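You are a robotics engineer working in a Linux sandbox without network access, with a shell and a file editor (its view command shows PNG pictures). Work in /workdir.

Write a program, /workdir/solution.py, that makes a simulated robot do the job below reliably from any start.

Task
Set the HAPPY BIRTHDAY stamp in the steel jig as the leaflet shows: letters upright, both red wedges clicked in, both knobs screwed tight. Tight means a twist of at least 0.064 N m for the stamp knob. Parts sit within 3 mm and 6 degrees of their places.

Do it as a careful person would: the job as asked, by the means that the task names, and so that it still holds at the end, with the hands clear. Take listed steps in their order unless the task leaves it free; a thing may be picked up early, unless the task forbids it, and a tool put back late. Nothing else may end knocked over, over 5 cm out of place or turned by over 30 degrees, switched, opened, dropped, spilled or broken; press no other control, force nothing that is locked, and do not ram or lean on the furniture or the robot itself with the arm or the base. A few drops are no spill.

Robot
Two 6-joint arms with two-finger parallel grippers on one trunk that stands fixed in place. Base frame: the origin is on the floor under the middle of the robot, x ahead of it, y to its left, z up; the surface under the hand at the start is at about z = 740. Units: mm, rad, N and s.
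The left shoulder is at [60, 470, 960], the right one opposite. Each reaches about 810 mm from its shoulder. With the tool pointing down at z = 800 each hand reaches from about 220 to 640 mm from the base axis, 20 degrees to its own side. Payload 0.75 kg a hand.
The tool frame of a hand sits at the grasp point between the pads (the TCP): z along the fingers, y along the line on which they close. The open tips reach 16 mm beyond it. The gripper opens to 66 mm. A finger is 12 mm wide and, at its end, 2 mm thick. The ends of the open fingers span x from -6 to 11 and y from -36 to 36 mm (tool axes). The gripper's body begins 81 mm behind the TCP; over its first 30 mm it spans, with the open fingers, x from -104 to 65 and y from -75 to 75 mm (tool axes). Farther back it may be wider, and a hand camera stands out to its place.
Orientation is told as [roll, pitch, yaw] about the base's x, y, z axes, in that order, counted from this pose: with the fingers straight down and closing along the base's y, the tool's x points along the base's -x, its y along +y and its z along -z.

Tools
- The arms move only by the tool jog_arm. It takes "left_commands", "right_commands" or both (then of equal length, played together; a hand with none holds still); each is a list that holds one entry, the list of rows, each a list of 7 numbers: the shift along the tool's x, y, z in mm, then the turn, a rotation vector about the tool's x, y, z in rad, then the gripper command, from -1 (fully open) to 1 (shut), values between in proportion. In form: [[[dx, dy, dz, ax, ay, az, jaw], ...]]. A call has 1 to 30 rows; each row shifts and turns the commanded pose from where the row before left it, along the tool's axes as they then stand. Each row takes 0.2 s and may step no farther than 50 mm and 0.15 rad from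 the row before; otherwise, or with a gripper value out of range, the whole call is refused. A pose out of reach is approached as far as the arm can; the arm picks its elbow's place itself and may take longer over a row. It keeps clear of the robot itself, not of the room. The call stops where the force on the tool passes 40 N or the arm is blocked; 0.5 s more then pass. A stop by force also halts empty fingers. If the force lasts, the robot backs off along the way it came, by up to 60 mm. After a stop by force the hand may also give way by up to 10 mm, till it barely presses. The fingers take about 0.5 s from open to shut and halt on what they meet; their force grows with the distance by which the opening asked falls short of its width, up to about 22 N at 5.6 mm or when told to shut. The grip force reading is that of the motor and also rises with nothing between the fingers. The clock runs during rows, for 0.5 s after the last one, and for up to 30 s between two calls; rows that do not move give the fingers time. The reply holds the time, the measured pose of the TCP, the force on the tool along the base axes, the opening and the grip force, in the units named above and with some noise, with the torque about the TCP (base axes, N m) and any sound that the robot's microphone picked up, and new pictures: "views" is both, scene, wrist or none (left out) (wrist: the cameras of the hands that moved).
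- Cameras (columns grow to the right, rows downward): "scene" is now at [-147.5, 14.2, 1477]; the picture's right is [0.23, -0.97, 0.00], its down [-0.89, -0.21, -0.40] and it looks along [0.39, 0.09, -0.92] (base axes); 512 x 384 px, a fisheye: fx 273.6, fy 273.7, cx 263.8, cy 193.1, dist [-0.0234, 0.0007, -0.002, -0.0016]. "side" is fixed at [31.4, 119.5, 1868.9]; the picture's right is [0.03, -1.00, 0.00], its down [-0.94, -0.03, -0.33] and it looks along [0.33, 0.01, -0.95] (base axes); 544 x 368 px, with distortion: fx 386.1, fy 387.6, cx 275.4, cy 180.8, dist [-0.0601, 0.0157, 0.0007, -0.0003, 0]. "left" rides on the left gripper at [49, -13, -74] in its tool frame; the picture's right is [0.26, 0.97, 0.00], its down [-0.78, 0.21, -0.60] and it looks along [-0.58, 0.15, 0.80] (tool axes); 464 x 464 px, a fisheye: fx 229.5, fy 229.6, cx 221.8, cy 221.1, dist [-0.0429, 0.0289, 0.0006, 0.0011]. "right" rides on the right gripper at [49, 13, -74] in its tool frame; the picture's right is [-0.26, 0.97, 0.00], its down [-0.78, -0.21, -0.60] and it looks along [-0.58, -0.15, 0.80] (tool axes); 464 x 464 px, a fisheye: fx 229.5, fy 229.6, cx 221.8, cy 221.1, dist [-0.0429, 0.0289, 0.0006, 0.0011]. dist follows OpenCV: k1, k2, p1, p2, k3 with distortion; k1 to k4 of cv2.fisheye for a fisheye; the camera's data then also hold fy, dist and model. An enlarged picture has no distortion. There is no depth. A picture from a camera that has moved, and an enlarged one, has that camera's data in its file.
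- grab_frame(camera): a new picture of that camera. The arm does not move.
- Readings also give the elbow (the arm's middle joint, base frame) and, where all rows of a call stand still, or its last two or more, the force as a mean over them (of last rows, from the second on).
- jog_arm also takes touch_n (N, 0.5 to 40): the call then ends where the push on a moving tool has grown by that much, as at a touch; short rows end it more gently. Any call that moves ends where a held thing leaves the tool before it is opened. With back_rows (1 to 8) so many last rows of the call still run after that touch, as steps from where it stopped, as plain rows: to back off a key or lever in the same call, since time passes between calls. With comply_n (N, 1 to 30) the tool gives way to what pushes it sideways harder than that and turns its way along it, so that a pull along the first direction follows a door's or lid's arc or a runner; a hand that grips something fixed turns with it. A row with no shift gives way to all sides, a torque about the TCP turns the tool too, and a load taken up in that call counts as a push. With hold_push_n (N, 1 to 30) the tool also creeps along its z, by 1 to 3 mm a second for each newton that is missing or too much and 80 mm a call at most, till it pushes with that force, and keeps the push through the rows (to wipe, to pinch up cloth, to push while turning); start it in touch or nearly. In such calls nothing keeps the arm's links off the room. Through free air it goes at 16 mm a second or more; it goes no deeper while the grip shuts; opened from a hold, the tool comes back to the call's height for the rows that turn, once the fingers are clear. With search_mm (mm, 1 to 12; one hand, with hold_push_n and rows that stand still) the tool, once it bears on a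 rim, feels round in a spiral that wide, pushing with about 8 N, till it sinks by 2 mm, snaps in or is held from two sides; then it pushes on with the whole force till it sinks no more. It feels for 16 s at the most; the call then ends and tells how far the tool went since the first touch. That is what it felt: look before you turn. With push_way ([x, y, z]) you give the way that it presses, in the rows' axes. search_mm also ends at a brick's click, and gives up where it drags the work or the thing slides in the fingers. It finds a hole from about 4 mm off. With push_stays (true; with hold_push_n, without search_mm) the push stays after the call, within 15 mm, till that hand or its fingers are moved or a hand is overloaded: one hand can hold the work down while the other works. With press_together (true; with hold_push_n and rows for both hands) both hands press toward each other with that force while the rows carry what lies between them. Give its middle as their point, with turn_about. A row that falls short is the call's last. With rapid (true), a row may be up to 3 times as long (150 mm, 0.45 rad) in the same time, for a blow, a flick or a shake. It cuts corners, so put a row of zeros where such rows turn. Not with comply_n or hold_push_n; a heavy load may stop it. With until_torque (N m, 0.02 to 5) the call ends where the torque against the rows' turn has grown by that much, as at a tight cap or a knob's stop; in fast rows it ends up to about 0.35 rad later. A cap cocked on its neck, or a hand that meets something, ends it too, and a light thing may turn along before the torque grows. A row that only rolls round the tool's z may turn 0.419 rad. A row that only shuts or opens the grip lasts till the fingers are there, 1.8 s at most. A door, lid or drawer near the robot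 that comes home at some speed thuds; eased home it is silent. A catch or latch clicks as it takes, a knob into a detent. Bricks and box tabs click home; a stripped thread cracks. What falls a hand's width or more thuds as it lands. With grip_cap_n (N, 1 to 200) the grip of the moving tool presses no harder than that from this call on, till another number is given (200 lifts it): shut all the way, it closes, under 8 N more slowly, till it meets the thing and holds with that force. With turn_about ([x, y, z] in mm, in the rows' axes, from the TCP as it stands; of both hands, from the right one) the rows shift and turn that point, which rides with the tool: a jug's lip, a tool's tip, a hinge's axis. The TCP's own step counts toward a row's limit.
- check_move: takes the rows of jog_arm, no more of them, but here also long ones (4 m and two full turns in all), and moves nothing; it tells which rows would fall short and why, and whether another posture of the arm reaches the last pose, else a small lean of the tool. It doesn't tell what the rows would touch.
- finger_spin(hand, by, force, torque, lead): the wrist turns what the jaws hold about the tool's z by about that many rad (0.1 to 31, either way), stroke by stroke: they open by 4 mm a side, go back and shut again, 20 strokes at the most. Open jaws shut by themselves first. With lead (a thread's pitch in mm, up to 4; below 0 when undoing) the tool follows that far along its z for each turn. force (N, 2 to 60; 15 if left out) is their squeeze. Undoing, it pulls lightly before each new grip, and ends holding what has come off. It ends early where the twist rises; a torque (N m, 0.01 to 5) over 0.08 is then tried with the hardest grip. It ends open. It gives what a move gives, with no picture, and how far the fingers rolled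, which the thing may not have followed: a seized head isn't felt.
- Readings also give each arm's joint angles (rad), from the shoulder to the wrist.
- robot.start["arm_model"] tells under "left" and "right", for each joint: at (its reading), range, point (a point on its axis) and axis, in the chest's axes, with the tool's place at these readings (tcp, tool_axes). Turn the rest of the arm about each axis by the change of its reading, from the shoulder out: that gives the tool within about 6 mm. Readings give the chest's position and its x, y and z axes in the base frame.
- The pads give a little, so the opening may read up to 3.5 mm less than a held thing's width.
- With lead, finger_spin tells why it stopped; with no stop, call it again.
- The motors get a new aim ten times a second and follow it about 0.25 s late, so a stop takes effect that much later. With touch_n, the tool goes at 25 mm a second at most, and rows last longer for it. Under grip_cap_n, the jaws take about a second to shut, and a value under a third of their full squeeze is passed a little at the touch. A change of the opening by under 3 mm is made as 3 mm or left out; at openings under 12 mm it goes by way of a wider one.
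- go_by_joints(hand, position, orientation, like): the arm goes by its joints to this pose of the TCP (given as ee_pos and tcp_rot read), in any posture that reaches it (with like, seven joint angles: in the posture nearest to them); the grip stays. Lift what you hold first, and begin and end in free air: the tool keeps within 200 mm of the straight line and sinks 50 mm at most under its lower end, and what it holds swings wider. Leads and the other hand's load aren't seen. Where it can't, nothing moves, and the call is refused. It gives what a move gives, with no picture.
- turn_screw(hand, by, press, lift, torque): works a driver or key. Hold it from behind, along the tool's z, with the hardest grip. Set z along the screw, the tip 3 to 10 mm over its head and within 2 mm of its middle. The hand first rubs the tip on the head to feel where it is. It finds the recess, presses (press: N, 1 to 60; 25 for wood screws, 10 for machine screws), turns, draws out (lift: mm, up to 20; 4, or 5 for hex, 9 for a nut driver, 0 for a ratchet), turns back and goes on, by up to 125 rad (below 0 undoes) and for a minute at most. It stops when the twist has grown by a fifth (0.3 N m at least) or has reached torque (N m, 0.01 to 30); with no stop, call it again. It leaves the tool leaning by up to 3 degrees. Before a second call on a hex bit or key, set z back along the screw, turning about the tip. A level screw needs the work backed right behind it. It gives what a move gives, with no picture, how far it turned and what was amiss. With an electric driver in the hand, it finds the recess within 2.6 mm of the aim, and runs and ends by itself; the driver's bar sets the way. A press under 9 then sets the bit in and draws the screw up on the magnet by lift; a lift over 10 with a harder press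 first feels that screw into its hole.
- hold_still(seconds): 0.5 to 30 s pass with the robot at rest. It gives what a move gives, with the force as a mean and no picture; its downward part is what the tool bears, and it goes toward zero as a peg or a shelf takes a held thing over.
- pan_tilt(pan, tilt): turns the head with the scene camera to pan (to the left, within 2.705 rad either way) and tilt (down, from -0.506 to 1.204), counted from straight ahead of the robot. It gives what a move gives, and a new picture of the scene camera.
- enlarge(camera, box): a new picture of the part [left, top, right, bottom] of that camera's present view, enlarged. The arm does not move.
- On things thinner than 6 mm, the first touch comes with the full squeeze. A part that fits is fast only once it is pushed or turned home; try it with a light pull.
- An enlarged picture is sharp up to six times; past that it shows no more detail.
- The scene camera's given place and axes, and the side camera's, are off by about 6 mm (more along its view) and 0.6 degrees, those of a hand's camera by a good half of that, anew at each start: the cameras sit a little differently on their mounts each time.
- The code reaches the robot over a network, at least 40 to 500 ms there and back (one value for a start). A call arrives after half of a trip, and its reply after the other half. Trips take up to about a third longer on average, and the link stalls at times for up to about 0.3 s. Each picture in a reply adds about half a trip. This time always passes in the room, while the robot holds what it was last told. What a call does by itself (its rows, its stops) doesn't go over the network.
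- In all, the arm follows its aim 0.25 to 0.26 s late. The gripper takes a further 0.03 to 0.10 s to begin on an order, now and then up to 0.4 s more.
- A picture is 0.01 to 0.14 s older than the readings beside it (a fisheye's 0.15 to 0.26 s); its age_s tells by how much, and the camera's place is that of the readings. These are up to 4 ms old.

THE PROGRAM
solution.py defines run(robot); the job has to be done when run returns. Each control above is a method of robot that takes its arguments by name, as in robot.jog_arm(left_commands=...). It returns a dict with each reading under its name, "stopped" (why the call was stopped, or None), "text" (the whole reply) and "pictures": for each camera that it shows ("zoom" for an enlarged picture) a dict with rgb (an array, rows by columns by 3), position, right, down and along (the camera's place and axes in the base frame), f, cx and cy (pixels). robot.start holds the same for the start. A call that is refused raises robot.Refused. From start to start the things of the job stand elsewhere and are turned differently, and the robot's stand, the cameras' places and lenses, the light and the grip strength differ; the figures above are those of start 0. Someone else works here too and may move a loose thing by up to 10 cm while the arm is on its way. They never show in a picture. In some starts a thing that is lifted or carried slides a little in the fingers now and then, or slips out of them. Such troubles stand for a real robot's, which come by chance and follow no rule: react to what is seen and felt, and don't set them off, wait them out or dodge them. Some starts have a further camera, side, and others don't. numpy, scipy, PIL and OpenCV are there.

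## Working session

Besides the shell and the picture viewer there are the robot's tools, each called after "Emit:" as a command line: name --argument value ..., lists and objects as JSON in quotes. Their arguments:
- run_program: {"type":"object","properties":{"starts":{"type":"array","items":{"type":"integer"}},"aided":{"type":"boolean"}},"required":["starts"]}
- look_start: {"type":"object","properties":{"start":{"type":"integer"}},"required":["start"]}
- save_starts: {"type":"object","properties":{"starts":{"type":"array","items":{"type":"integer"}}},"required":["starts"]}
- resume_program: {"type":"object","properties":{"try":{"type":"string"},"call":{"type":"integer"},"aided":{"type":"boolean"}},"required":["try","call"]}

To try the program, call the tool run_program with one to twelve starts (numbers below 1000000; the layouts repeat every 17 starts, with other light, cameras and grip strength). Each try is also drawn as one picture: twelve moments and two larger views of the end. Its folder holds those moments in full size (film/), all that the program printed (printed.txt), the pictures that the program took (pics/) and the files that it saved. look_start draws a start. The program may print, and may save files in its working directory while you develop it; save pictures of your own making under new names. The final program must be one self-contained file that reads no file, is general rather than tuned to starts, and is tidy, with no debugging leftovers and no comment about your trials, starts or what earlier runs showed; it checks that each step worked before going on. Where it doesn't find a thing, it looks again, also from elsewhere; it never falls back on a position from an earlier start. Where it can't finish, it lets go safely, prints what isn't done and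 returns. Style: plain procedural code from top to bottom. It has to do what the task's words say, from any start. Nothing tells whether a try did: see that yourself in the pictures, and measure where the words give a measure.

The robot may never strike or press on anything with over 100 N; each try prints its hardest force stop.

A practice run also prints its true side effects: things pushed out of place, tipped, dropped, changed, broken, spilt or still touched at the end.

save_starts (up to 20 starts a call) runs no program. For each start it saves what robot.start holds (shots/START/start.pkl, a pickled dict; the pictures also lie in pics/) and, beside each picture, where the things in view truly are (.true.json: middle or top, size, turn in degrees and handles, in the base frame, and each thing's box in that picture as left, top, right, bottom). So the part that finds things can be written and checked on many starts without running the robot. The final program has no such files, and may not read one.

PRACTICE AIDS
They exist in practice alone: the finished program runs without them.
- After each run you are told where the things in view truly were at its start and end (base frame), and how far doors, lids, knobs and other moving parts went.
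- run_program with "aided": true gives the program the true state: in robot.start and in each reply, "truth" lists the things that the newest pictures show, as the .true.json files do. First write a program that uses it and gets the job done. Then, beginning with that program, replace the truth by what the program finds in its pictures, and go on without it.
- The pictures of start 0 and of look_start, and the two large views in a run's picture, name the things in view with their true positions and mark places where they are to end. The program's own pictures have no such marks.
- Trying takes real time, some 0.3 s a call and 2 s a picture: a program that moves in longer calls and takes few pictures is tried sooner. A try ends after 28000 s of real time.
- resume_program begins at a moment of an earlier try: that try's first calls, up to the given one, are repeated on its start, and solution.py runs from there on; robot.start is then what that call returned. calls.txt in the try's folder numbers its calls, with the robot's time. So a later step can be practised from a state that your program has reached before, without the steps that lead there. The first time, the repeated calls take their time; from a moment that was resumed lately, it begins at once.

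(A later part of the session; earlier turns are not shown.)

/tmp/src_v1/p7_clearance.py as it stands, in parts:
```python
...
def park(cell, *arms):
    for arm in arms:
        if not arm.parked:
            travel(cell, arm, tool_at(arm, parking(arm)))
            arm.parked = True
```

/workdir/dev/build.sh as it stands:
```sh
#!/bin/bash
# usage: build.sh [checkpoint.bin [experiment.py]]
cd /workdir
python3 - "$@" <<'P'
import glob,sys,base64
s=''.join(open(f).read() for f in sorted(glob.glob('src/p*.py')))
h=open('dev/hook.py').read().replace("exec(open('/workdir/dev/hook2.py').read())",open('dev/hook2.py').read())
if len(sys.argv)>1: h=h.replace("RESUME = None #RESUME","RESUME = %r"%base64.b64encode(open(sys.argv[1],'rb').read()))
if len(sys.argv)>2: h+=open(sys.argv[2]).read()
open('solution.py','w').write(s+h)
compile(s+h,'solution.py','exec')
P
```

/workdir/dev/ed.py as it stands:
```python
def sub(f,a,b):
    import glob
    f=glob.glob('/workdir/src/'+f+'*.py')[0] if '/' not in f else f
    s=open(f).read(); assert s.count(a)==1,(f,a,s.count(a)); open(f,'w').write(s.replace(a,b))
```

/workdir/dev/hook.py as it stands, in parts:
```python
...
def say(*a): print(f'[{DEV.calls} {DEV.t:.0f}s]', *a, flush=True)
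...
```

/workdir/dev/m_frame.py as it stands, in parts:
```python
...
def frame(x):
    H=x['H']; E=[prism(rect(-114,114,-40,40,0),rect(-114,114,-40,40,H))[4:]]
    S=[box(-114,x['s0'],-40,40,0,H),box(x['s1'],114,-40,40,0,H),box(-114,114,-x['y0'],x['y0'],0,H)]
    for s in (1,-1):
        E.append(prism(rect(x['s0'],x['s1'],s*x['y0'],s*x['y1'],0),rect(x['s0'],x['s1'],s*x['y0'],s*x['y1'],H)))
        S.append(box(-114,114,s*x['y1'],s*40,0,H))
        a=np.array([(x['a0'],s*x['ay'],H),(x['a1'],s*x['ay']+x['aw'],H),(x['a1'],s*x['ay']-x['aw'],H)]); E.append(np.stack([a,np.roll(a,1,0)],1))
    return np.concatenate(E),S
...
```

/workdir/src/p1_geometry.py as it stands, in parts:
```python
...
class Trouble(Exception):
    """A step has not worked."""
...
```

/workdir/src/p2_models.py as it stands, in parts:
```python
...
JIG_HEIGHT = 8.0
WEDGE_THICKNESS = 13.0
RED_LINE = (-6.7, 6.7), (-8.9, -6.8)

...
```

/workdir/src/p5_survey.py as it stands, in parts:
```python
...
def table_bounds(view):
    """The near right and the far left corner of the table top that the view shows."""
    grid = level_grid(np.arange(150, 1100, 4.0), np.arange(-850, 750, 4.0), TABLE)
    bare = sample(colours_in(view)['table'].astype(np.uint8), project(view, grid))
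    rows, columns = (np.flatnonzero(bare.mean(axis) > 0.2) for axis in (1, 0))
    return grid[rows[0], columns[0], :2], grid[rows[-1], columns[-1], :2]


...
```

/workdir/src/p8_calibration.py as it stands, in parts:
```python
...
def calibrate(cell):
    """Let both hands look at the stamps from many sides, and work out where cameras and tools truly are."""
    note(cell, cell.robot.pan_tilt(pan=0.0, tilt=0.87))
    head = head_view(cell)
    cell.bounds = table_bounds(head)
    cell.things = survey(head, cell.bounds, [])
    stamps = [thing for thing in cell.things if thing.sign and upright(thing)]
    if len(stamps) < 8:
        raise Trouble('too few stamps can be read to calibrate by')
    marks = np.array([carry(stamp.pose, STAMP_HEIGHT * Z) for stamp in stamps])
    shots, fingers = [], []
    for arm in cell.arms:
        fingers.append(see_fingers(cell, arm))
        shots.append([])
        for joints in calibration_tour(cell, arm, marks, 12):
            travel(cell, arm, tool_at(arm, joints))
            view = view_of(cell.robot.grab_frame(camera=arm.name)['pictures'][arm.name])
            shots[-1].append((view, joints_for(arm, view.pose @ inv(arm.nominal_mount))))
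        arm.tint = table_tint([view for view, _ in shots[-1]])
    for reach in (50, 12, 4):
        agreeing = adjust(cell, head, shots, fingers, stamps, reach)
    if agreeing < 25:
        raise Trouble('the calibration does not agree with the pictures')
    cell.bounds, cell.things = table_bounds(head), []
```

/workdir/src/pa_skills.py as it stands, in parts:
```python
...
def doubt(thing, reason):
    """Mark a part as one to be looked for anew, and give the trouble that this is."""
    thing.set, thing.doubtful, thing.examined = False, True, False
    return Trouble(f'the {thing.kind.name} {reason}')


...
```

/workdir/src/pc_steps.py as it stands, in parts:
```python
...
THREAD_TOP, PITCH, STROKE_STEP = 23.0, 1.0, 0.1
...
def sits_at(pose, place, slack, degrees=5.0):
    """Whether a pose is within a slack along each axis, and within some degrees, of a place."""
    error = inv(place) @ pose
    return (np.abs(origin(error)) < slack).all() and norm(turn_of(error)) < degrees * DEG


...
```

```bash
cd /workdir; cat src/pb*.py src/pc*.py src/pz*.py
```

```text
# ---------------------------------------------------------------- keeping track of the parts

ROWS = {SLOT_MIDDLE: FLOWER + 'HAPPY' + FLOWER, -SLOT_MIDDLE: 'BIRTHDAY'}
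PARTS = Counter([('stamp', sign) for row in ROWS.values() for sign in row]
                + [(name, None) for name in ('frame', 'wedge', 'wedge', 'knob', 'knob')])


def loose(cell):
    return [thing for thing in cell.things if not thing.set and thing.kind not in (JIG, LEAFLET)]


def lacking(cell):
    """The names of the parts, and of the spare stamps, that are not accounted for."""
    wanted = PARTS + Counter(('stamp', sign) for sign in cell.homes)
    found = Counter((thing.kind.name, thing.sign) for thing in cell.things if not thing.doubtful)
    return {name for name, _ in wanted - found}


def near_jig(cell, thing, margin):
    """Whether a part comes within a margin of the jig, seen from above."""
    corners = carry(inv(cell.jig.pose) @ thing.pose, thing.kind.shape.corners)
    return thing.kind is not FRAME and (np.abs(corners[:, :2]) < (127 + margin, 53 + margin)).all(1).any()


def look_again(cell):
    """Survey the table with the head camera, keeping what the hands have found out about parts that lie as before."""
    earlier = loose(cell)
    known = [thing for thing in cell.things if thing not in earlier]
    found = survey(head_view(cell), cell.bounds, known)
    cell.things = known + found
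    cell.jig = next((thing for thing in cell.things if thing.kind is JIG), None)
    if cell.jig is None:
        raise Trouble('the jig is not found')
    for thing in loose(cell):
        thing.doubtful = near_jig(cell, thing, 0) or thing.kind in STAMPS and not (thing.sign and upright(thing))
        for old in earlier:
            if old.kind.name == thing.kind.name and apart(old, thing) < thing.kind.radius / 2:
                thing.doubtful |= old.doubtful
                if old.examined:
                    vars(thing).update(vars(old))


def pose_in(cell, views, thing):
    """The kind and pose of a part, however it lies, that best fit some views, and the share of its edges found."""
    middle, screens = middle_of(thing), screens_near(cell, thing)
    if thing.kind is not FRAME:
        places, scores = middle + level_grid(*[np.arange(-24, 25, 3)] * 2, 0).reshape(-1, 1, 3), 0
        places = places + np.multiply.outer(np.arange(-15, 37, 3), Z)
        for view in views:
            free = colours_in(view)['red' if thing.kind is WEDGE else 'wood']
            for other in cell.things:
                if other is not thing and not other.doubtful and other.kind not in (JIG, FRAME, LEAFLET):
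                    claim(view, free, other)
            blur = 10 * view.focal[0] / norm(middle - origin(view.pose))
            scores = scores + sample(cv2.GaussianBlur(free.astype(np.float32), (0, 0), blur), project(view, places))
        middle = places.reshape(-1, 3)[(scores - norm(places - middle, axis=2) / 300).argmax()]
    turns = rigid(middle, GUESSES[:200, 3:] * (0.08 if thing.kind is FRAME else 1.4)) @ rigid(-origin(thing.pose))
    trials = [(kind, turn @ thing.pose @ rigid(-kind.shape.middle), 0)
              for kind in (STAMPS if thing.kind in STAMPS else [thing.kind]) for turn in turns]
    for spread, keep in ((4, 20), (3, 6), (1.5, 1)):
        spread = np.repeat([spread, spread * 60 / thing.kind.radius], 3)
        trials = [(kind, *fit(views, kind.shape, pose, spread, None, screens)) for kind, pose, _ in trials]
        trials = sorted(trials, key=lambda trial: -trial[2])[:keep]
    return trials[0]


def read_stamp(cell, stamp, views):
    """Read a stamp that may have its top at either end. Unread, it is taken to have its top at the lower end."""
    stamp.sign, stamp.lead = None, 0.0
    for closer in (False, False, True, True):
        way = stamp.pose[:3, 2]
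        if closer and way[2] > -0.5:
            views = [look_at(cell, carry(stamp.pose, STAMP_HEIGHT * Z), way + 0.7 * Z, 70, 35)]
        if any([identify(view, stamp, 2, 90) for view in views]):
            return
        stamp.pose = end_for_end(stamp)
    if stamp.pose[2, 2] > 0:
        stamp.pose = end_for_end(stamp)


def examine(cell, thing):
    """Look closely at a part from two sides, and strike it off if it is not there. A stamp on its face is turned up."""
    for _ in range(3):
        side = cell.random.uniform(0, 2 * np.pi)
        views = [look_at(cell, middle_of(thing), carry(about(Z, side + turn), (0.55, 0, 1)), 50 + thing.kind.radius,
                         thing.kind.radius + 30) for turn in (0, np.pi)]
        thing.kind, thing.pose, share = pose_in(cell, views, thing)
        twice = any(apart(thing, other) < 8 for other in cell.things if other is not thing and not other.doubtful
                    and other.kind.name == thing.kind.name)
        if share < 0.5 or twice:
            return cell.things.remove(thing)
        thing.doubtful, thing.examined = False, True
        if thing.kind in STAMPS:
            read_stamp(cell, thing, views)
        if thing.sign or thing.kind not in STAMPS:
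            return
        thing.doubtful = True
        put_down(cell, *bring(cell, [thing]))


def take_stock(cell):
    """Account for all parts: by the head camera, then by the hands' cameras. What has fallen on the jig is taken off."""
    look_again(cell)
    spots = [origin(cell.jig.pose), *level_grid((330, 580), range(-480, 500, 240), TABLE).reshape(-1, 3)]
    while lacking(cell):
        unsure = [thing for thing in loose(cell) if thing.kind.name in lacking(cell) and not thing.examined
                  and (thing.doubtful or not spots)]
        if unsure:
            examine(cell, min(unsure, key=lambda thing: thing.lead))
        elif spots:
            for thing in survey(look_at(cell, spots.pop(0), Z, 140, 150), cell.bounds, cell.things):
                thing.doubtful = True
                cell.things.append(thing)
        else:
            break
    cell.things = [thing for thing in cell.things if not (thing.doubtful and near_jig(cell, thing, 0))]
    for thing in loose(cell):
        if thing.sign and ('stamp', thing.sign) not in PARTS and upright(thing):
            cell.homes.setdefault(thing.sign, thing.pose)
        if near_jig(cell, thing, -1):
            put_down(cell, *bring(cell, [thing]))
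    cell.unsure = False


def find(cell, name, sign=None):
    """The loose parts of this name and sign."""
    if cell.unsure:
        take_stock(cell)
    parts = [thing for thing in loose(cell) if (thing.kind.name, thing.sign) == (name, sign) and not thing.doubtful]
    if not parts:
        raise Trouble(f'no {name} {sign} is found' if sign else f'no {name} is found')
    return parts


# ---------------------------------------------------------------- the leaflet's steps

SLOT_SLACK = 7.5
THREAD_TOP, PITCH, STROKE_STEP = 23.0, 1.0, 0.1


def fetch_hemmed_in(cell):
    """Move out those parts that the hands could no longer get at once the jig is filled."""
    for name, sign in PARTS:
        for thing in find(cell, name, sign):
            boxes = obstacles(cell, *[other for other in loose(cell) if other.sign not in cell.homes])
            boxes += boxes_of([thing_of(FINISHED, raised(cell.jig.pose, JIG_HEIGHT))])
            if thing.kind is not FRAME and pick_costs(cell, thing, boxes)[0].min() > 6:
                put_down(cell, *bring(cell, [thing]))


def sits_at(pose, place, slack, degrees=5.0):
    """Whether a pose is within a slack along each axis, and within some degrees, of a place."""
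    error = inv(place) @ pose
    return (np.abs(origin(error)) < slack).all() and norm(turn_of(error)) < degrees * DEG


def lower_into(cell, arm, tool, rim, way):
    """Lower the load from just above a rim to its place, feeling to and fro along a way where it meets the rim."""
    glide(cell, arm, raised(tool, rim - 5), stride=2.5)
    for reach in (1.5, 2.5, 3.5, 0):
        if miss(arm, tool)[2] > 2.5 - rim:
            glide(cell, arm, raised(tool, -1), stride=4, touching=True)
            return miss(arm, tool)[2] > -2
        if reach:
            glide(cell, arm, *[rigid(share * reach * way) @ raised(tool, rim - 5) for share in (1, -1, 0)],
                  stride=0.8, touching=True)
    return False


def set_frame(cell):
    arm, goal = bring(cell, find(cell, 'frame'), raised(cell.jig.pose, JIG_HEIGHT))
    frame = arm.load
    travel(cell, arm, raised(goal @ inv(arm.hold), 45))
    for tries in range(3):
        check_load(cell, arm)
        check_room(cell, arm, goal)
        tool = goal @ inv(arm.hold)
        glide(cell, arm, raised(tool, 25), raised(tool, 16))
        settle(cell, arm, raised(tool, 12), 1.0)
        if lower_into(cell, arm, tool, 8, Y if tries == 1 else X):
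            break
        glide(cell, arm, raised(tool, 25), touching=True)
    else:
        raise Trouble('the frame does not go into the jig')
    let_go(cell, arm)
    frame.pose = goal
    seen = measure(cell, arm, view_on(cell, arm, frame), frame, (2, 2, 2, 1, 1, 1))
    if not seen or not sits_at(frame.pose, goal, (4, 4, 3), 2.5):
        raise doubt(frame, 'does not sit in the jig')
    frame.set = True
    cell.frame, cell.seat = frame, rigid((*origin(frame.pose)[:2], goal[2, 3]), heading(frame.pose) * Z)


def see_frame(cell, arm, view):
    cell.frame.pose = cell.seat
    if not measure(cell, arm, view, cell.frame, (1.5, 1.5, 1.5, 0.3, 0.3, 0.4)):
        raise Trouble('the frame is not seen in the jig')


def see_both(cell, arm):
    """Measure the load and the frame in one picture."""
    view = hand_view(cell, arm, around(carry(arm.load.pose, 8 * Z), 48))
    check_load(cell, arm, view)
    see_frame(cell, arm, view)


def see_in_frame(cell, arm, thing, place, slack, spread=(2, 1, 2, 1, 2, 2)):
    """Make sure that a part sits at a place in the frame's axes. Returns its pose in these."""
    view = hand_view(cell, arm, around(carry(cell.seat @ place, thing.kind.shape.middle), 48))
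    see_frame(cell, arm, view)
    thing.pose = cell.frame.pose @ place
    seen = measure(cell, arm, view, thing, spread, cell.frame.pose) and not misread(view, thing)
    say('  IN FRAME', origin(inv(cell.frame.pose) @ thing.pose) - origin(place), turn_of(inv(cell.frame.pose @ place) @ thing.pose) / DEG)
    if not seen or not sits_at(thing.pose, cell.frame.pose @ place, slack):
        raise doubt(thing, 'does not sit in its place')
    return inv(cell.frame.pose) @ thing.pose


def slot_costs(kind, height, least, best, most):
    """Further costs for the grasps that put a part into a slot.

    The right hand does it, closing across the slot and leaning in from the arrows' end.
    """
    lean = np.arctan2(-kind.grasps[:, 0, 2], -kind.grasps[:, 2, 2]) / DEG
    fine = ((np.abs(kind.grasps[:, 1, 1]) > 0.9) & (np.abs(carry(kind.grasps, FINGERTIP)[:, 2] - height) < 1)
            & (lean > least) & (lean < most) & ((kind.grasps[:, 0, 0] > 0) | (kind is WEDGE)))
    return [np.full(len(lean), np.inf), np.where(fine, ((lean - best) / 25) ** 2, np.inf)]


def enter_slot(cell, arm, place):
    """Put the load into a slot at a place in the frame's axes. Returns the tool's pose for that place.

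    The load goes in tilted, its low edge first. That edge slides to the slot's wall, and then the load is righted.
    """
    def tool_for(height, shift=0.0, tilt=0.0):
        edge = rigid(origin(place) - 10 * Y)
        tilted = edge @ rigid((0, shift, height), tilt * DEG * X) @ inv(edge)
        return cell.frame.pose @ tilted @ place @ inv(arm.hold)

    travel(cell, arm, tool_for(48))
    for _ in range(3):
        for height in (10, 5):
            see_both(cell, arm)
            check_room(cell, arm, cell.frame.pose @ place)
            settle(cell, arm, tool_for(FRAME_HEIGHT + height, 1.8, 6), 1.8, origin(arm.hold))
        glide(cell, arm, tool_for(FRAME_HEIGHT - 4.5, 1.8, 6), tool_for(FRAME_HEIGHT - 5.5, -2.5, 6),
              tool_for(FRAME_HEIGHT - 9, -1), stride=2.5)
        if miss(arm, tool_for(FRAME_HEIGHT - 4), origin(arm.hold))[2] > 0:
            glide(cell, arm, tool_for(0), stride=4, touching=True)
            if miss(arm, tool_for(4), origin(arm.hold))[2] > 0:
                return tool_for(0)
        glide(cell, arm, tool_for(FRAME_HEIGHT + 14), touching=True)
    raise Trouble(f'the {arm.load.kind.name} does not go into its slot')


def set_stamp(cell, y, number):
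    """Put a row's next stamp in at the slot's free end, and slide the row along to make room for what follows."""
    row = ROWS[y]
    lengths = [24 if sign == FLOWER else 16 for sign in row] + [0]
    stamps = find(cell, 'stamp', row[number])
    entry = cell.seat @ rigid((SLOT_END - SLOT_SLACK - lengths[number] / 2, y, 0))
    arm, goal = bring(cell, stamps, entry, slot_costs(stamps[0].kind, 23, 14, 24, 46))
    stamp, place = arm.load, inv(cell.seat) @ goal
    tool = enter_slot(cell, arm, place)
    slide = lengths[number + 1] + SLOT_SLACK
    beyond = 2 if number >= len(row) - 2 else 0
    glide(cell, arm, rigid(-(slide + beyond) * cell.frame.pose[:3, 0]) @ tool, stride=4, touching=True)
    let_go(cell, arm, 3.5)
    for k, other in enumerate(cell.rows[y]):
        other.pose = cell.seat @ rigid((SLOT_END - SLOT_SLACK - slide - sum(lengths[k:number + 1]) + lengths[k] / 2, y, 0))
    see_in_frame(cell, arm, stamp, rigid(-slide * X) @ place, (3.5, 2.5, 2.5))
    stamp.set = True
    cell.rows[y].append(stamp)


def set_wedge(cell, y):
    """Put a wedge in at a row's end, and press it down with the shut fingers till it clicks."""
    if not (y in cell.wedges and cell.wedges[y][0].set):
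        wedges = find(cell, 'wedge')
        arm, goal = bring(cell, wedges, cell.seat @ rigid((SLOT_END - SLOT_SLACK, y, 0)), slot_costs(WEDGE, 28, 20, 45, 60))
        wedge, place, cell.clicks = arm.load, inv(cell.seat) @ goal, 0
        enter_slot(cell, arm, place)
        wedge.set, wedge.pose, cell.wedges[y] = True, goal, (wedge, raised(place, 1))
        let_go(cell, arm, 3.5)
    wedge, place = cell.wedges[y]
    if cell.clicks:
        return
    tools = rigid(carry(wedge.pose, 68 * Z)) @ slants() @ rigid(-FINGERTIP)
    arm, tool = go_to_best(cell, tools, 6 * np.arccos(-tools[:, 2, 2]))
    see_in_frame(cell, arm, wedge, place, (3.5, 2.5, 4.5))
    tool = rigid(carry(wedge.pose, 39.5 * Z) - carry(tool, FINGERTIP)) @ tool
    set_jaws(cell, arm, 0.0)
    glide(cell, arm, raised(tool, 25), raised(tool, 10))
    settle(cell, arm, raised(tool, 4), 1.5)
    reply = glide(cell, arm, raised(tool, -1))
    for force in range(5, 31, 4):
        if cell.clicks or norm(reply[arm.name + '_ft_force']) > 31:
            break
        reply = follow(cell, arm, np.tile(joints_for(arm, arm.goal), (3, 1)), push=force)
        say('PRESS', force, miss(arm, tool), reply[arm.name + '_ft_force'], turn_of(tool @ inv(arm.tool)) / DEG)
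    ease(cell, arm)
    glide(cell, arm, raised(tool, 30), touching=True)
    set_jaws(cell, arm, WIDE_OPEN)
    if not cell.clicks:
        raise Trouble('the wedge has not clicked')


def mount_knob(cell, x):
    """Stand a knob on a stud."""
    knobs = find(cell, 'knob')
    by_head = np.where(KNOB.widths < 30, 0, np.inf)
    arm, goal = bring(cell, knobs, cell.seat @ rigid((x, 0, THREAD_TOP)), [by_head, by_head])
    knob, place = arm.load, inv(cell.seat) @ raised(goal, -THREAD_TOP)

    def tool_for(height, shift=0j):
        return cell.frame.pose @ rigid((shift.real, shift.imag, height)) @ place @ inv(arm.hold)

    def is_on():
        return miss(arm, tool_for(STUD_TOP - 2.5), origin(arm.hold))[2] > 0

    travel(cell, arm, tool_for(55))
    for _ in range(4):
        for height in (8, 3):
            see_both(cell, arm)
            check_room(cell, arm, goal)
            settle(cell, arm, tool_for(STUD_TOP + height), 1.2, origin(arm.hold))
        glide(cell, arm, tool_for(THREAD_TOP - 2), stride=2.5)
        for radius in (1.2, 2.2):
            if not is_on():
                circle = [*radius * np.exp(2j * np.pi * np.arange(9) / 8), 0j]
                glide(cell, arm, *[tool_for(THREAD_TOP - 2, shift) for shift in circle], touching=True)
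        if is_on():
            let_go(cell, arm)
            see_in_frame(cell, arm, knob, raised(place, THREAD_TOP), 3.0, KNOB_SPREAD)
            knob.set, cell.knobs[x] = True, knob
            return
        glide(cell, arm, tool_for(STUD_TOP + 12), touching=True)
    raise Trouble('the knob does not go onto its stud')


KNOB_SPREAD = (1, 1, 2, 1.5, 1.5, 0.1)


def stroke_at(cell, knob, stud):
    """The arm that can best turn a knob on a stud, and its tool's poses along a clockwise stroke, in the stud's axes."""
    choices, boxes = [], obstacles(cell, knob)
    for arm, lean in itertools.product(cell.arms, range(-40, 41, 5)):
        grasps = about(Z, -STROKE_STEP * np.arange(130)) @ rigid(33 * Z, lean * DEG * Y) @ DOWN @ rigid(-FINGERTIP)
        low, high = (joints_for(arm, raised(stud, height) @ grasps) for height in (FRAME_HEIGHT, THREAD_TOP + 28))
        fine = (strain(low) < 0.65) & (strain(high) < 0.95)
        fine[fine] = arm_clearance(arm, low[fine], 44, boxes, 6) > 5
        runs, count = ndimage.label(fine[:-1] & fine[1:] & (np.abs(np.diff(low, axis=0)).max(1) < 0.3))
        for steps in (np.flatnonzero(runs == run + 1) for run in range(count)):
            spare = max(len(steps) - 30, 0) // 2
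            steps = steps[spare:spare + 30]
            if len(steps) > 7:
                choices.append((abs(lean) / 12 + 20 / (len(steps) - 3) + strain(low[steps]).max(), arm, grasps[steps]))
    if not choices:
        raise Trouble('no hand can turn the knob')
    return min(choices, key=lambda choice: choice[0])[1:]


def turn_once(cell, arm, path):
    """Grip a knob, turn it along a path till its twist rises, let go and turn back.

    Returns the turn and the twist that the wrist bore at its end.
    """
    def twist_in(reply):
        return arm.tool[:3, 2] @ reply[arm.name + '_moment']

    def reached():
        return norm(path - arm.joints, axis=1).argmin()

    settle(cell, arm, tool_at(arm, path[0]), 1.5)
    set_jaws(cell, arm, 0.0)
    if not 23 < arm.width < 31:
        raise Trouble('the fingers have not got the knob')
    reply = follow(cell, arm, path[:-4], push=4, until_torque=0.1)
    if reply['stopped']:
        reply = follow(cell, arm, np.vstack([arm.joints, path[reached() + 1:][:3]]), push=4)
    twist = -twist_in(reply)
    if twist > 0.12:
        say('  twist', twist)
        twist = min(twist, -twist_in(follow(cell, arm, np.vstack([arm.joints, path[reached() + 1:][:1]]), push=4)))
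    steps = reached()
    ease(cell, arm)
    set_jaws(cell, arm, 44)
    follow(cell, arm, np.vstack([joints_for(arm, arm.goal), path[steps::-1]]))
    return steps * STROKE_STEP, twist


def set_knob(cell, x):
    """Put a knob on a stud, and turn it stroke by stroke till it is down and takes a twist well beyond the free one."""
    if not (x in cell.knobs and cell.knobs[x].set):
        mount_knob(cell, x)
    knob, stud = cell.knobs[x], cell.seat @ rigid(x * X)
    arm, stroke = stroke_at(cell, knob, stud)
    say('STROKE', arm.name, len(stroke), np.arccos(min(1, -stroke[0, 2, 2])) / DEG)
    arm.opening = WIDE_OPEN
    travel(cell, arm, raised(stud, THREAD_TOP + 28) @ stroke[0])
    arm.opening = 44
    height, turned, twists = (inv(stud) @ knob.pose)[2, 3], 0.0, [0.05]
    while turned < 9 * 2 * np.pi and len(twists) < 120:
        height = see_in_frame(cell, arm, knob, rigid((x, 0, height)), 4.0, KNOB_SPREAD)[2, 3]
        say('  height %.2f turned %.1f twist %.2f' % (height, turned, twists[-1]))
        if height < FRAME_HEIGHT + 1.3 and twists[-1] > np.median(twists) + 0.11:
            return let_go(cell, arm)
        sunk = np.arange(len(stroke)) * STROKE_STEP * PITCH / (2 * np.pi)
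        turn, twist = turn_once(cell, arm, joints_for(arm, raised(cell.frame.pose @ rigid((x, 0, height)) @ stroke, -sunk)))
        turned += turn
        twists.append(twist)
    raise Trouble('the knob does not get tight')


# ---------------------------------------------------------------- the job

def restore_spares(cell):
    """Put back a spare stamp that the hands have moved, or that a falling part has toppled or spun round."""
    take_stock(cell)
    for stamp in loose(cell):
        home = cell.homes.get(stamp.sign)
        if home is not None and not sits_at(stamp.pose, home, 25, 22):
            if stamp.sign in cell.shifted or not upright(stamp) or sits_at(stamp.pose, home, 25, 180):
                put_down(cell, *bring(cell, [stamp], home))


def check_rows(cell):
    """Read the finished rows once more with the head camera."""
    view = head_view(cell)
    for stamp in itertools.chain(*cell.rows.values()):
        say('final', stamp.sign, likeness(view, stamp.pose, [stamp.sign], 4).max())
        if likeness(view, stamp.pose, [stamp.sign], 4).max() < 0.6:
            raise Trouble(f'the stamp {stamp.sign} is not seen in its place')


def attempt(cell, step, *arguments):
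    """Try a step till it has worked, starting over with free hands and a new look after each trouble."""
    for cell.failures in range(8):
        try:
            if cell.failures:
                free_hands(cell)
            step(cell, *arguments)
            return True
        except (Trouble, cell.robot.Refused) as trouble:
            say('TROUBLE', trouble)
            cell.trouble, cell.unsure = trouble, True
    return False


def withdraw(cell):
    free_hands(cell)
    park(cell, *cell.arms)


def run(robot):
    cell = Record(robot=robot, arms=[arm_of(robot.start, name) for name in SIDES], head_error=np.eye(4),
                  bounds=((200, -640), (900, 700)), things=[], unsure=True, homes={}, shifted=set(),
                  jig=None, frame=None, seat=None, rows={y: [] for y in ROWS}, wedges={}, knobs={}, clicks=0,
                  random=np.random.default_rng(0), failures=0, trouble=None)
    steps = [('calibrating', calibrate), ('getting the parts within reach', fetch_hemmed_in),
             ('putting the frame into the jig', set_frame)]
    steps += [(f'setting {sign} in {row}', set_stamp, y, k) for y, row in ROWS.items() for k, sign in enumerate(row)]
    steps += [(f'clicking the wedge in after {row}', set_wedge, y) for y, row in ROWS.items()]
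    steps += [(f'screwing the {name} knob tight', set_knob, -side * STUD_X) for name, side in SIDES.items()]
    steps += [('leaving the spare stamps as they were', restore_spares), ('checking the rows', check_rows)]
    while steps and attempt(cell, *steps[0][1:]):
        steps.pop(0)
    if steps:
        print(f'Stopped because {cell.trouble}. Not done: ' + '; '.join(step[0] for step in steps))
    if not attempt(cell, withdraw):
        print(f'The hands are not clear because {cell.trouble}.')
```

```bash
cd /workdir; cat dev/hook.py dev/hook2.py; cat src/p4*.py; ls runs; ls dev
```

```text
# ======== development hook
import pickle, time, traceback, copy
np.set_printoptions(suppress=True, linewidth=220, precision=2)
DEV = Record(step=0, log=[], calls=0, t=0.0, moves=[], cell=None, truth=None, n=0, t0=time.time())
class _Spy:
    def __init__(s, robot): s.r = robot; s.start = robot.start; s.Refused = robot.Refused
    def __getattr__(s, name):
        f = getattr(s.r, name)
        def g(**kw):
            DEV.calls += 1
            r = f(**kw)
            DEV.t = r.get('time_s', DEV.t)
            if r.get('truth'): DEV.truth = r['truth']
            if name not in ('enlarge', 'grab_frame'): DEV.log.append((DEV.calls, name, kw, {k: v for k, v in r.items() if k not in ('pictures', 'text', 'truth')}))
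            odd = [l for l in r['text'].split('\n') if not l.startswith(('stops so far', 'time_s', 'left_', 'right_', 'chest', 'head pan', 'left joints', 'right joints'))]
            if name not in ('enlarge', 'grab_frame', 'pan_tilt') and (odd or r['stopped']): say('REPLY', name, {k: v for k, v in kw.items() if 'commands' not in k}, r['stopped'], odd)
            return r
        return g
def say(*a): print(f'[{DEV.calls} {DEV.t:.0f}s]', *a, flush=True)
def _wrap(name, after=None, before=None):
    f = globals().get(name)
    if f is None: return
    def g(*a, **k):
        b = before(*a, **k) if before else None
        r = f(*a, **k)
        if after: after(r, b, *a, **k)
        return r
    globals()[name] = g
def _keep(name, x):
    with open(name, 'wb') as f: _P(f).dump(x)
def _state(cell):
    return {k: v for k, v in vars(cell).items() if k != 'robot'}
def _adjust_before(cell, head, shots, fingers, stamps, reach):
    if reach == 50: _keep('cal.pkl', (_state(cell), head, shots, fingers, stamps, DEV.truth0))
_wrap('adjust', lambda r, b, cell, *a: say('adjust', a[-1], r, *[(arm.offsets / DEG, origin(inv(arm.nominal_mount) @ arm.mount), turn_of(inv(arm.nominal_mount) @ arm.mount) / DEG) for arm in cell.arms]) if a[-1] == 4 else None, _adjust_before)
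_wrap('follow', lambda r, b, cell, arm, path, *a, **k: DEV.moves.append((arm.name, DEV.calls, *b, path[-1].copy(), arm.joints.copy(), arm.lean.copy(), len(path), bool(k), bool(arm.load))), lambda cell, arm, path, *a, **k: (arm.joints.copy(), arm.lean.copy()))
def _surveyed(r, b, view, *a):
    things = r
    say('survey', {k: sum(t.kind.name == k for t in things) for k in ('leaflet', 'jig', 'frame', 'wedge', 'knob')}, ''.join(sorted((t.sign or '?') + ('' if upright(t) else '_') for t in things if t.kind.name == 'stamp')), [(t.kind.name, t.sign, middle_of(t).round()) for t in things if t.kind in STAMPS and not (t.sign and upright(t))])
    if DEV.truth:
        c = np.array([middle_of(t)[:2] for t in things])
        e = np.array([c[norm(c - t['centre'][:2], axis=1).argmin()] - t['centre'][:2] for t in DEV.truth if 'centre' in t])
        say('  vs truth', np.median(e, 0), np.sort(norm(e, axis=1))[-4:])
    _draw(view, [(t.kind.shape, t.pose) for t in things], [], 'survey')
_wrap('survey', _surveyed)
def _draw(view, items, screens, tag):
    im = (255 * (view.rgb[..., ::-1] / 255.) ** 0.75).astype(np.uint8).copy()
    for k, (shape, pose) in enumerate(items):
        for u in project(view, carry(pose, shape.points[edges_in_view(view, shape, pose, list(screens))])):
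            cv2.circle(im, tuple(np.round(u * 16).astype(int)), 18, (0, 255, 255), -1, cv2.LINE_AA, 4)
    DEV.n += 1
    cv2.imwrite(f'v{DEV.calls:04d}_{DEV.n:03d}_{tag}.jpg', im, [cv2.IMWRITE_JPEG_QUALITY, 88])
_wrap('head_view', before=lambda cell: setattr(DEV, 'cell', cell))
_wrap('see_fingers', lambda r, b, cell, arm: say('fingers', arm.name, len(r[0])))
import io, base64, zlib
_KINDS = dict(L=LETTER_STAMP, F=FLOWER_STAMP, FRAME=FRAME, WEDGE=WEDGE, KNOB=KNOB, JIG=JIG, LEAFLET=LEAFLET)
_KINDS['Record'] = Record
class _P(pickle.Pickler):
    def persistent_id(s, o): return next((k for k, v in _KINDS.items() if v is o), None)
    def reducer_override(s, o): return (Record, (), vars(o)) if isinstance(o, Record) else NotImplemented
class _U(pickle.Unpickler):
    def persistent_load(s, k): return _KINDS[k]
    def find_class(s, m, n): return Record if n == 'SimpleNamespace' else super().find_class(m, n)
def _dump(cell):
    for arm in cell.arms: arm.lens.rgb = np.zeros(arm.lens.rgb.shape, np.uint8)
    b = io.BytesIO(); _P(b).dump((DEV.step, DEV.calls, _state(cell))); return zlib.compress(b.getvalue())
RESUME = None #RESUME
if RESUME:
    RESUME = _U(io.BytesIO(zlib.decompress(base64.b64decode(RESUME)))).load()
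    arm_of = lambda *a: None
_attempt = attempt
def attempt(cell, step, *a):
    DEV.step += 1
    if RESUME:
        if DEV.step < RESUME[0]: return True
        if DEV.step == RESUME[0]:
            vars(cell).update(RESUME[2]); DEV.calls = RESUME[1]; DEV.cell = cell
            for arm in cell.arms: vars(arm).setdefault('push', 0.0)
            if 'experiment' in globals():
                experiment(cell); raise SystemError('experiment over')
    open('ck%04d_%02d.bin' % (DEV.calls, DEV.step), 'wb').write(_dump(cell))
    say('STEP', DEV.step, step.__name__, *a)
    return _attempt(cell, step, *a)
exec(open('/workdir/dev/hook2.py').read())
_run = run
def run(robot):
    DEV.truth0 = robot.start.get('truth')
    try:
        _run(_Spy(robot))
    except Exception:
        traceback.print_exc(file=__import__('sys').stdout)
    finally:
        say('end; real %.0f s' % (time.time() - DEV.t0))
        _keep('moves.pkl', DEV.moves); _keep('log.pkl', DEV.log)
        if DEV.cell:
            DEV.step += 1; open('ck%04d_%02d.bin' % (DEV.calls, DEV.step), 'wb').write(_dump(DEV.cell))
_fit = fit
def fit(views, shape, pose, spread, axes=None, screens=()):
    r = _fit(views, shape, pose, spread, axes, screens)
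    DEV.fit = (views, shape, pose, spread, axes, screens, r)
    return r
def _measured(ok, b, cell, arm, view, thing, spread, axes=None):
    _, shape, pose, _, _, screens, (p, share) = DEV.fit
    A = np.eye(3) if axes is None else axes[:3, :3]
    tag = thing.kind.name + (thing.sign or '').replace('*', 'f') + ('H' if thing is arm.load else '')
    say('  fit', arm.name[0], tag, 'share %.2f' % share, (carry(p, shape.middle) - carry(pose, shape.middle)) @ A, turn_of(p @ inv(pose)) @ A / DEG, 'z %.1f w %.1f' % (p[2, 3] - TABLE, arm.width))
    _draw(view, [(shape, p)], screens, tag)
    _keep(f'f{DEV.calls:04d}_{DEV.n:03d}.pkl', (cv2.imencode('.png', view.rgb)[1], {k: v for k, v in vars(view).items() if k != 'rgb'}, thing.kind.name, thing.sign, pose, spread, axes, screens, p, share))
_wrap('measure', _measured)
def _planned(m, b, cell, thing, *a):
    say('PLAN', thing.kind.name, thing.sign, origin(thing.pose)[:2].round(), m and (m.arm.name, 'tilt %.0f' % (np.arccos(-(thing.pose @ m.approach)[2, 2]) / DEG), m.width, round(float(m.gap), 1), bool(m.last), origin(m.target)[:2].round(), round(float(m.cost), 1)))
_wrap('plan_move', _planned)
_wrap('settle', lambda r, b, cell, arm, tool, tol, point=FINGERTIP: say('    settle', DEV.calls - b, miss(arm, tool, point), turn_of(tool @ inv(arm.tool)) / DEG) if DEV.calls - b > 3 else None, lambda *a: DEV.calls)
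_wrap('glide', lambda r, b, cell, arm, *tools, **k: say('    glide', len(tools), 'miss', miss(arm, tools[-1], origin(arm.hold)), turn_of(tools[-1] @ inv(arm.tool)) / DEG, r[arm.name + '_ft_force']) if arm.load and (len(tools) > 2 or k.get('touching')) else None)
_wrap('lower_into', lambda r, b, cell, arm, tool, *a: say('  LOWER', r, DEV.calls - b[0], 'before', b[1], 'after', miss(arm, tool, origin(arm.hold))), lambda cell, arm, tool, *a: (DEV.calls, miss(arm, tool, origin(arm.hold))))
def _posed(r, b, cell, views, thing):
    say('  POSE', r[0].name, 'share %.2f' % r[2], carry(r[1], r[0].shape.middle), 'was', middle_of(thing), 'axes z', r[1][2, :3], 'cpu %.0f' % (time.process_time() - b))
    for view in views: _draw(view, [(r[0].shape, r[1])], screens_near(cell, thing), 'pose')
    _keep(f'e{DEV.calls:04d}.pkl', (_state(cell), views, thing, r))
_wrap('pose_in', _posed, lambda *a: time.process_time())
_wrap('read_stamp', lambda r, b, cell, stamp, views: say('  READ', stamp.sign, '%.2f' % stamp.lead, stamp.pose[2, :3]))
_wrap('put_aside', before=lambda cell, arm: say('  ASIDE', arm.load.kind.name))
_wrap('make_room', before=lambda cell, thing: say('  MAKE ROOM', thing.kind.name, thing.sign))


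# ---------------------------------------------------------------- reading a stamp's top

def bar(left, right, low, high):
    return [(left, low), (right, low), (right, high), (left, high)]


def slant(x0, y0, x1, y1, width):
    return [(x0, y0), (x0 + width, y0), (x1 + width, y1), (x1, y1)]


def bowl(right, low, high):
    angles = np.linspace(-np.pi / 2, np.pi / 2, 13)
    r, y = (high - low) / 2, (low + high) / 2
    outer = [(-5, low), *zip(right - r + r * np.cos(angles), y + r * np.sin(angles)), (-5, high)]
    inner = [(-5, low + 2.1), *zip(right - r - 0.6 + (r - 2.1) * np.cos(angles), y + (r - 2.1) * np.sin(angles)),
             (-5, high - 2.1)]
    return outer + inner[::-1]


STEM = bar(-5.3, -2.6, -4.7, 8.2)
GLYPHS = {
    'A': [slant(-6.3, -4.7, -1.6, 8.2, 2.7), slant(3.6, -4.7, -1.1, 8.2, 2.7), bar(-3.5, 3.5, -1.4, 0.6)],
    'B': [STEM, bowl(5.3, 1.0, 8.2), bowl(6.0, -4.7, 3.0)],
    'D': [STEM, bowl(6.1, -4.7, 8.2)],
    'E': [bar(-4.9, -2.2, -4.7, 8.2), bar(-4, 5.2, 6.1, 8.2), bar(-4, 4.6, 0.8, 2.9), bar(-4, 5.5, -4.7, -2.6)],
    'F': [bar(-4.4, -1.7, -4.7, 8.2), bar(-4, 5.1, 6.1, 8.2), bar(-4, 4.8, 0.0, 2.1)],
    'H': [STEM, bar(2.8, 5.5, -4.7, 8.2), bar(-3, 3, 0.8, 3.1)],
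    'I': [bar(-1.35, 1.35, -4.7, 8.2)],
    'K': [STEM, slant(-5.0, 0.2, 3.0, 8.2, 3.1), slant(3.4, -4.7, -2.3, 2.5, 3.2)],
    'L': [bar(-4.4, -1.7, -4.7, 8.2), bar(-4, 5.2, -4.7, -2.6)],
    'P': [bar(-4.9, -2.2, -4.7, 8.2), bowl(5.8, -0.1, 8.2)],
    'R': [STEM, bowl(5.6, 0.2, 8.2), slant(3.4, -4.7, 0.0, 0.8, 3.0)],
    'T': [bar(-5.5, 5.5, 6.1, 8.2), bar(-1.35, 1.35, -4.7, 8.2)],
    'Y': [bar(-1.35, 1.35, -4.7, 0.8), slant(-1.4, 0.6, -5.9, 8.2, 2.8), slant(-1.4, 0.6, 3.1, 8.2, 2.8)],
}
FLOWER = '*'
SIGNS = [*GLYPHS, FLOWER]


def top_pattern(sign):
    """The middle 15 x 19 mm of a stamp's top, a pixel to a mm with y along the rows, centred and normalised."""
    image = np.full((190, 150, 3), 240, np.uint8)
    ring = np.exp(2j * np.pi * np.arange(24) / 24)
    if sign == FLOWER:
        discs = [(petal + 3.1 * ring, (215, 70, 100)) for petal in 4.7 * ring[::4]] + [(2.9 * ring, (245, 190, 70))]
        paints = [(np.c_[disc.real, disc.imag], colour) for disc, colour in discs]
    else:
        paints = [(stroke, (35, 35, 35)) for stroke in GLYPHS[sign]] + [(bar(*np.ravel(RED_LINE)), (200, 50, 55))]
    for polygon, colour in paints:
        cv2.fillPoly(image, [np.rint(np.array(polygon) * 160 + (1192, 1512)).astype(np.int32)], colour, shift=4)
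    image = cv2.resize(cv2.GaussianBlur(image.astype(np.float32), (0, 0), 4), (15, 19), interpolation=cv2.INTER_AREA)
    image -= image.mean((0, 1))
    return image / norm(image)


PATTERNS = {sign: top_pattern(sign) for sign in SIGNS}


def likeness(view, pose, signs, reach):
    """How well each sign matches on a stamp's top, for shifts in y and x of up to reach, a mm apart."""
    x, y = np.meshgrid(np.arange(-2 * reach - 14.5, 2 * reach + 15), np.arange(-2 * reach - 18.5, 2 * reach + 19))
    pixels = project(view, carry(pose, np.stack([x / 2, y / 2, np.full_like(x, STAMP_HEIGHT)], -1)))
    image = cv2.resize(sample(view.rgb, pixels).astype(np.float32), None, fx=0.5, fy=0.5, interpolation=cv2.INTER_AREA)
    return np.array([cv2.matchTemplate(image, PATTERNS[sign], cv2.TM_CCOEFF_NORMED) for sign in signs])


def peak_of(scores):
    """The shift in x and y from the middle of a table of scores to its peak."""
    row, column = np.add(np.unravel_index(scores[1:-1, 1:-1].argmax(), np.subtract(scores.shape, 2)), 1)
    a, b, c = np.array([scores[row, column - 1:column + 2], scores[row - 1:row + 2, column]]).T
    nudge = np.clip(0.5 * (a - c) / (a - 2 * b + c - 1e-9), -1, 1)
    return np.array([*((column, row) + nudge - len(scores) // 2), 0])


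def read_top(view, pose, reach, step):
    """Read a stamp at turns `step` degrees apart: its sign, its pose, the match, and the lead over other readings."""
    turns = np.arange(0, 360, step) * DEG
    poses = pose @ about(Z, turns)
    scores = np.array([likeness(view, trial, SIGNS, reach) for trial in poses])
    table = scores.max((2, 3))
    turn, sign = np.unravel_index(table.argmax(), table.shape)
    match = table[turn, sign]
    table[(np.cos(turns - turns[turn]) > 0.7) | (SIGNS[sign] == FLOWER), sign] = 0
    return SIGNS[sign], poses[turn] @ rigid(peak_of(scores[turn, sign])), match, match - table.max()
002_start6
003_start0
004_start0
005_start0
006_start0
007_start0
007_start13
007_start3
008_start17
008_start18
008_start19
008_start20
008_start21
008_start22
008_start23
008_start24
008_start25
009_start26
009_start27
009_start28
009_start29
009_start30
009_start31
009_start32
009_start33
010_start3
011_start0
012_start0
013_start0
014_start0
015_start0
016_start0
017_start0
018_start0
019_start0
020_start0
021_start0
022_start0
base.py
build.sh
calib_data.py
calib_fit.py
ed.py
explore1.py
explore2.py
explore3.py
explore4.py
explore5.py
explore6.py
explore7.py
fingerfit.pkl
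fingers.pkl
glyph.py
hook.py
hook2.py
lay.py
layouts.pkl
lib.py
m_finger.py
m_frame.py
m_rest.py
m_wedge.py
meas.py
mont.py
plot.py
rig.py
t_b2.py
t_bias.py
t_block.py
t_cal.py
t_flip.py
t_log.py
t_moves.py
t_plan.py
t_stiff.py
t_stroke.py
t_survey.py
v1.py
v10.py
v11.py
v12.py
v13.py
v2.py
v3.py
v4.py
v5.py
v6.py
v7.py
v8.py
v9.py
views.pkl
views_cal.pkl
x_knob1.py
x_knob2.py
x_knob3.py
x_knob4.py
x_knob5.py
```

```bash
cd /workdir; cat > /tmp/e1.py <<'E'
exec(open('dev/ed.py').read())
sub('p8', """    cell.bounds, cell.things = table_bounds(head), []""", """    park(cell, *cell.arms)
    cell.bounds, cell.things = table_bounds(head), []""")
sub('pc', """    if not seen or not sits_at(thing.pose, cell.frame.pose @ place, slack):
        raise doubt(thing, 'does not sit in its place')
    return inv(cell.frame.pose) @ thing.pose
""", """    if seen and sits_at(thing.pose, cell.frame.pose @ place, slack):
        return inv(cell.frame.pose) @ thing.pose
    thing.pose = cell.frame.pose @ place
    if thing.set and cell.failures < 2:
        raise Trouble(f'the {thing.kind.name} is not seen in its place')
    raise doubt(thing, 'does not sit in its place')
""")
sub('pc', """THREAD_TOP, PITCH, STROKE_STEP = 23.0, 1.0, 0.1
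""", """THREAD_TOP, PITCH, STROKE_STEP = 23.0, 1.0, 0.1
KNOB_SPREAD = (1, 1, 2, 1.5, 1.5, 0.1)
""")
sub('pc', """KNOB_SPREAD = (1, 1, 2, 1.5, 1.5, 0.1)


def stroke_at""", """def stroke_at""")
sub('pz', """        except (Trouble, cell.robot.Refused) as trouble:
            say('TROUBLE', trouble)
""", """        except (Trouble, cell.robot.Refused, ValueError, IndexError) as trouble:
            say('TROUBLE', trouble, '' if isinstance(trouble, Trouble) else traceback.format_exc())
""")
sub('p2', "WEDGE_THICKNESS = 13.0\n", "")
E
python3 /tmp/e1.py; grep -n WEDGE_THICK src/*.py; dev/build.sh; python3 -c "import solution"
```

```text
(no output)
```

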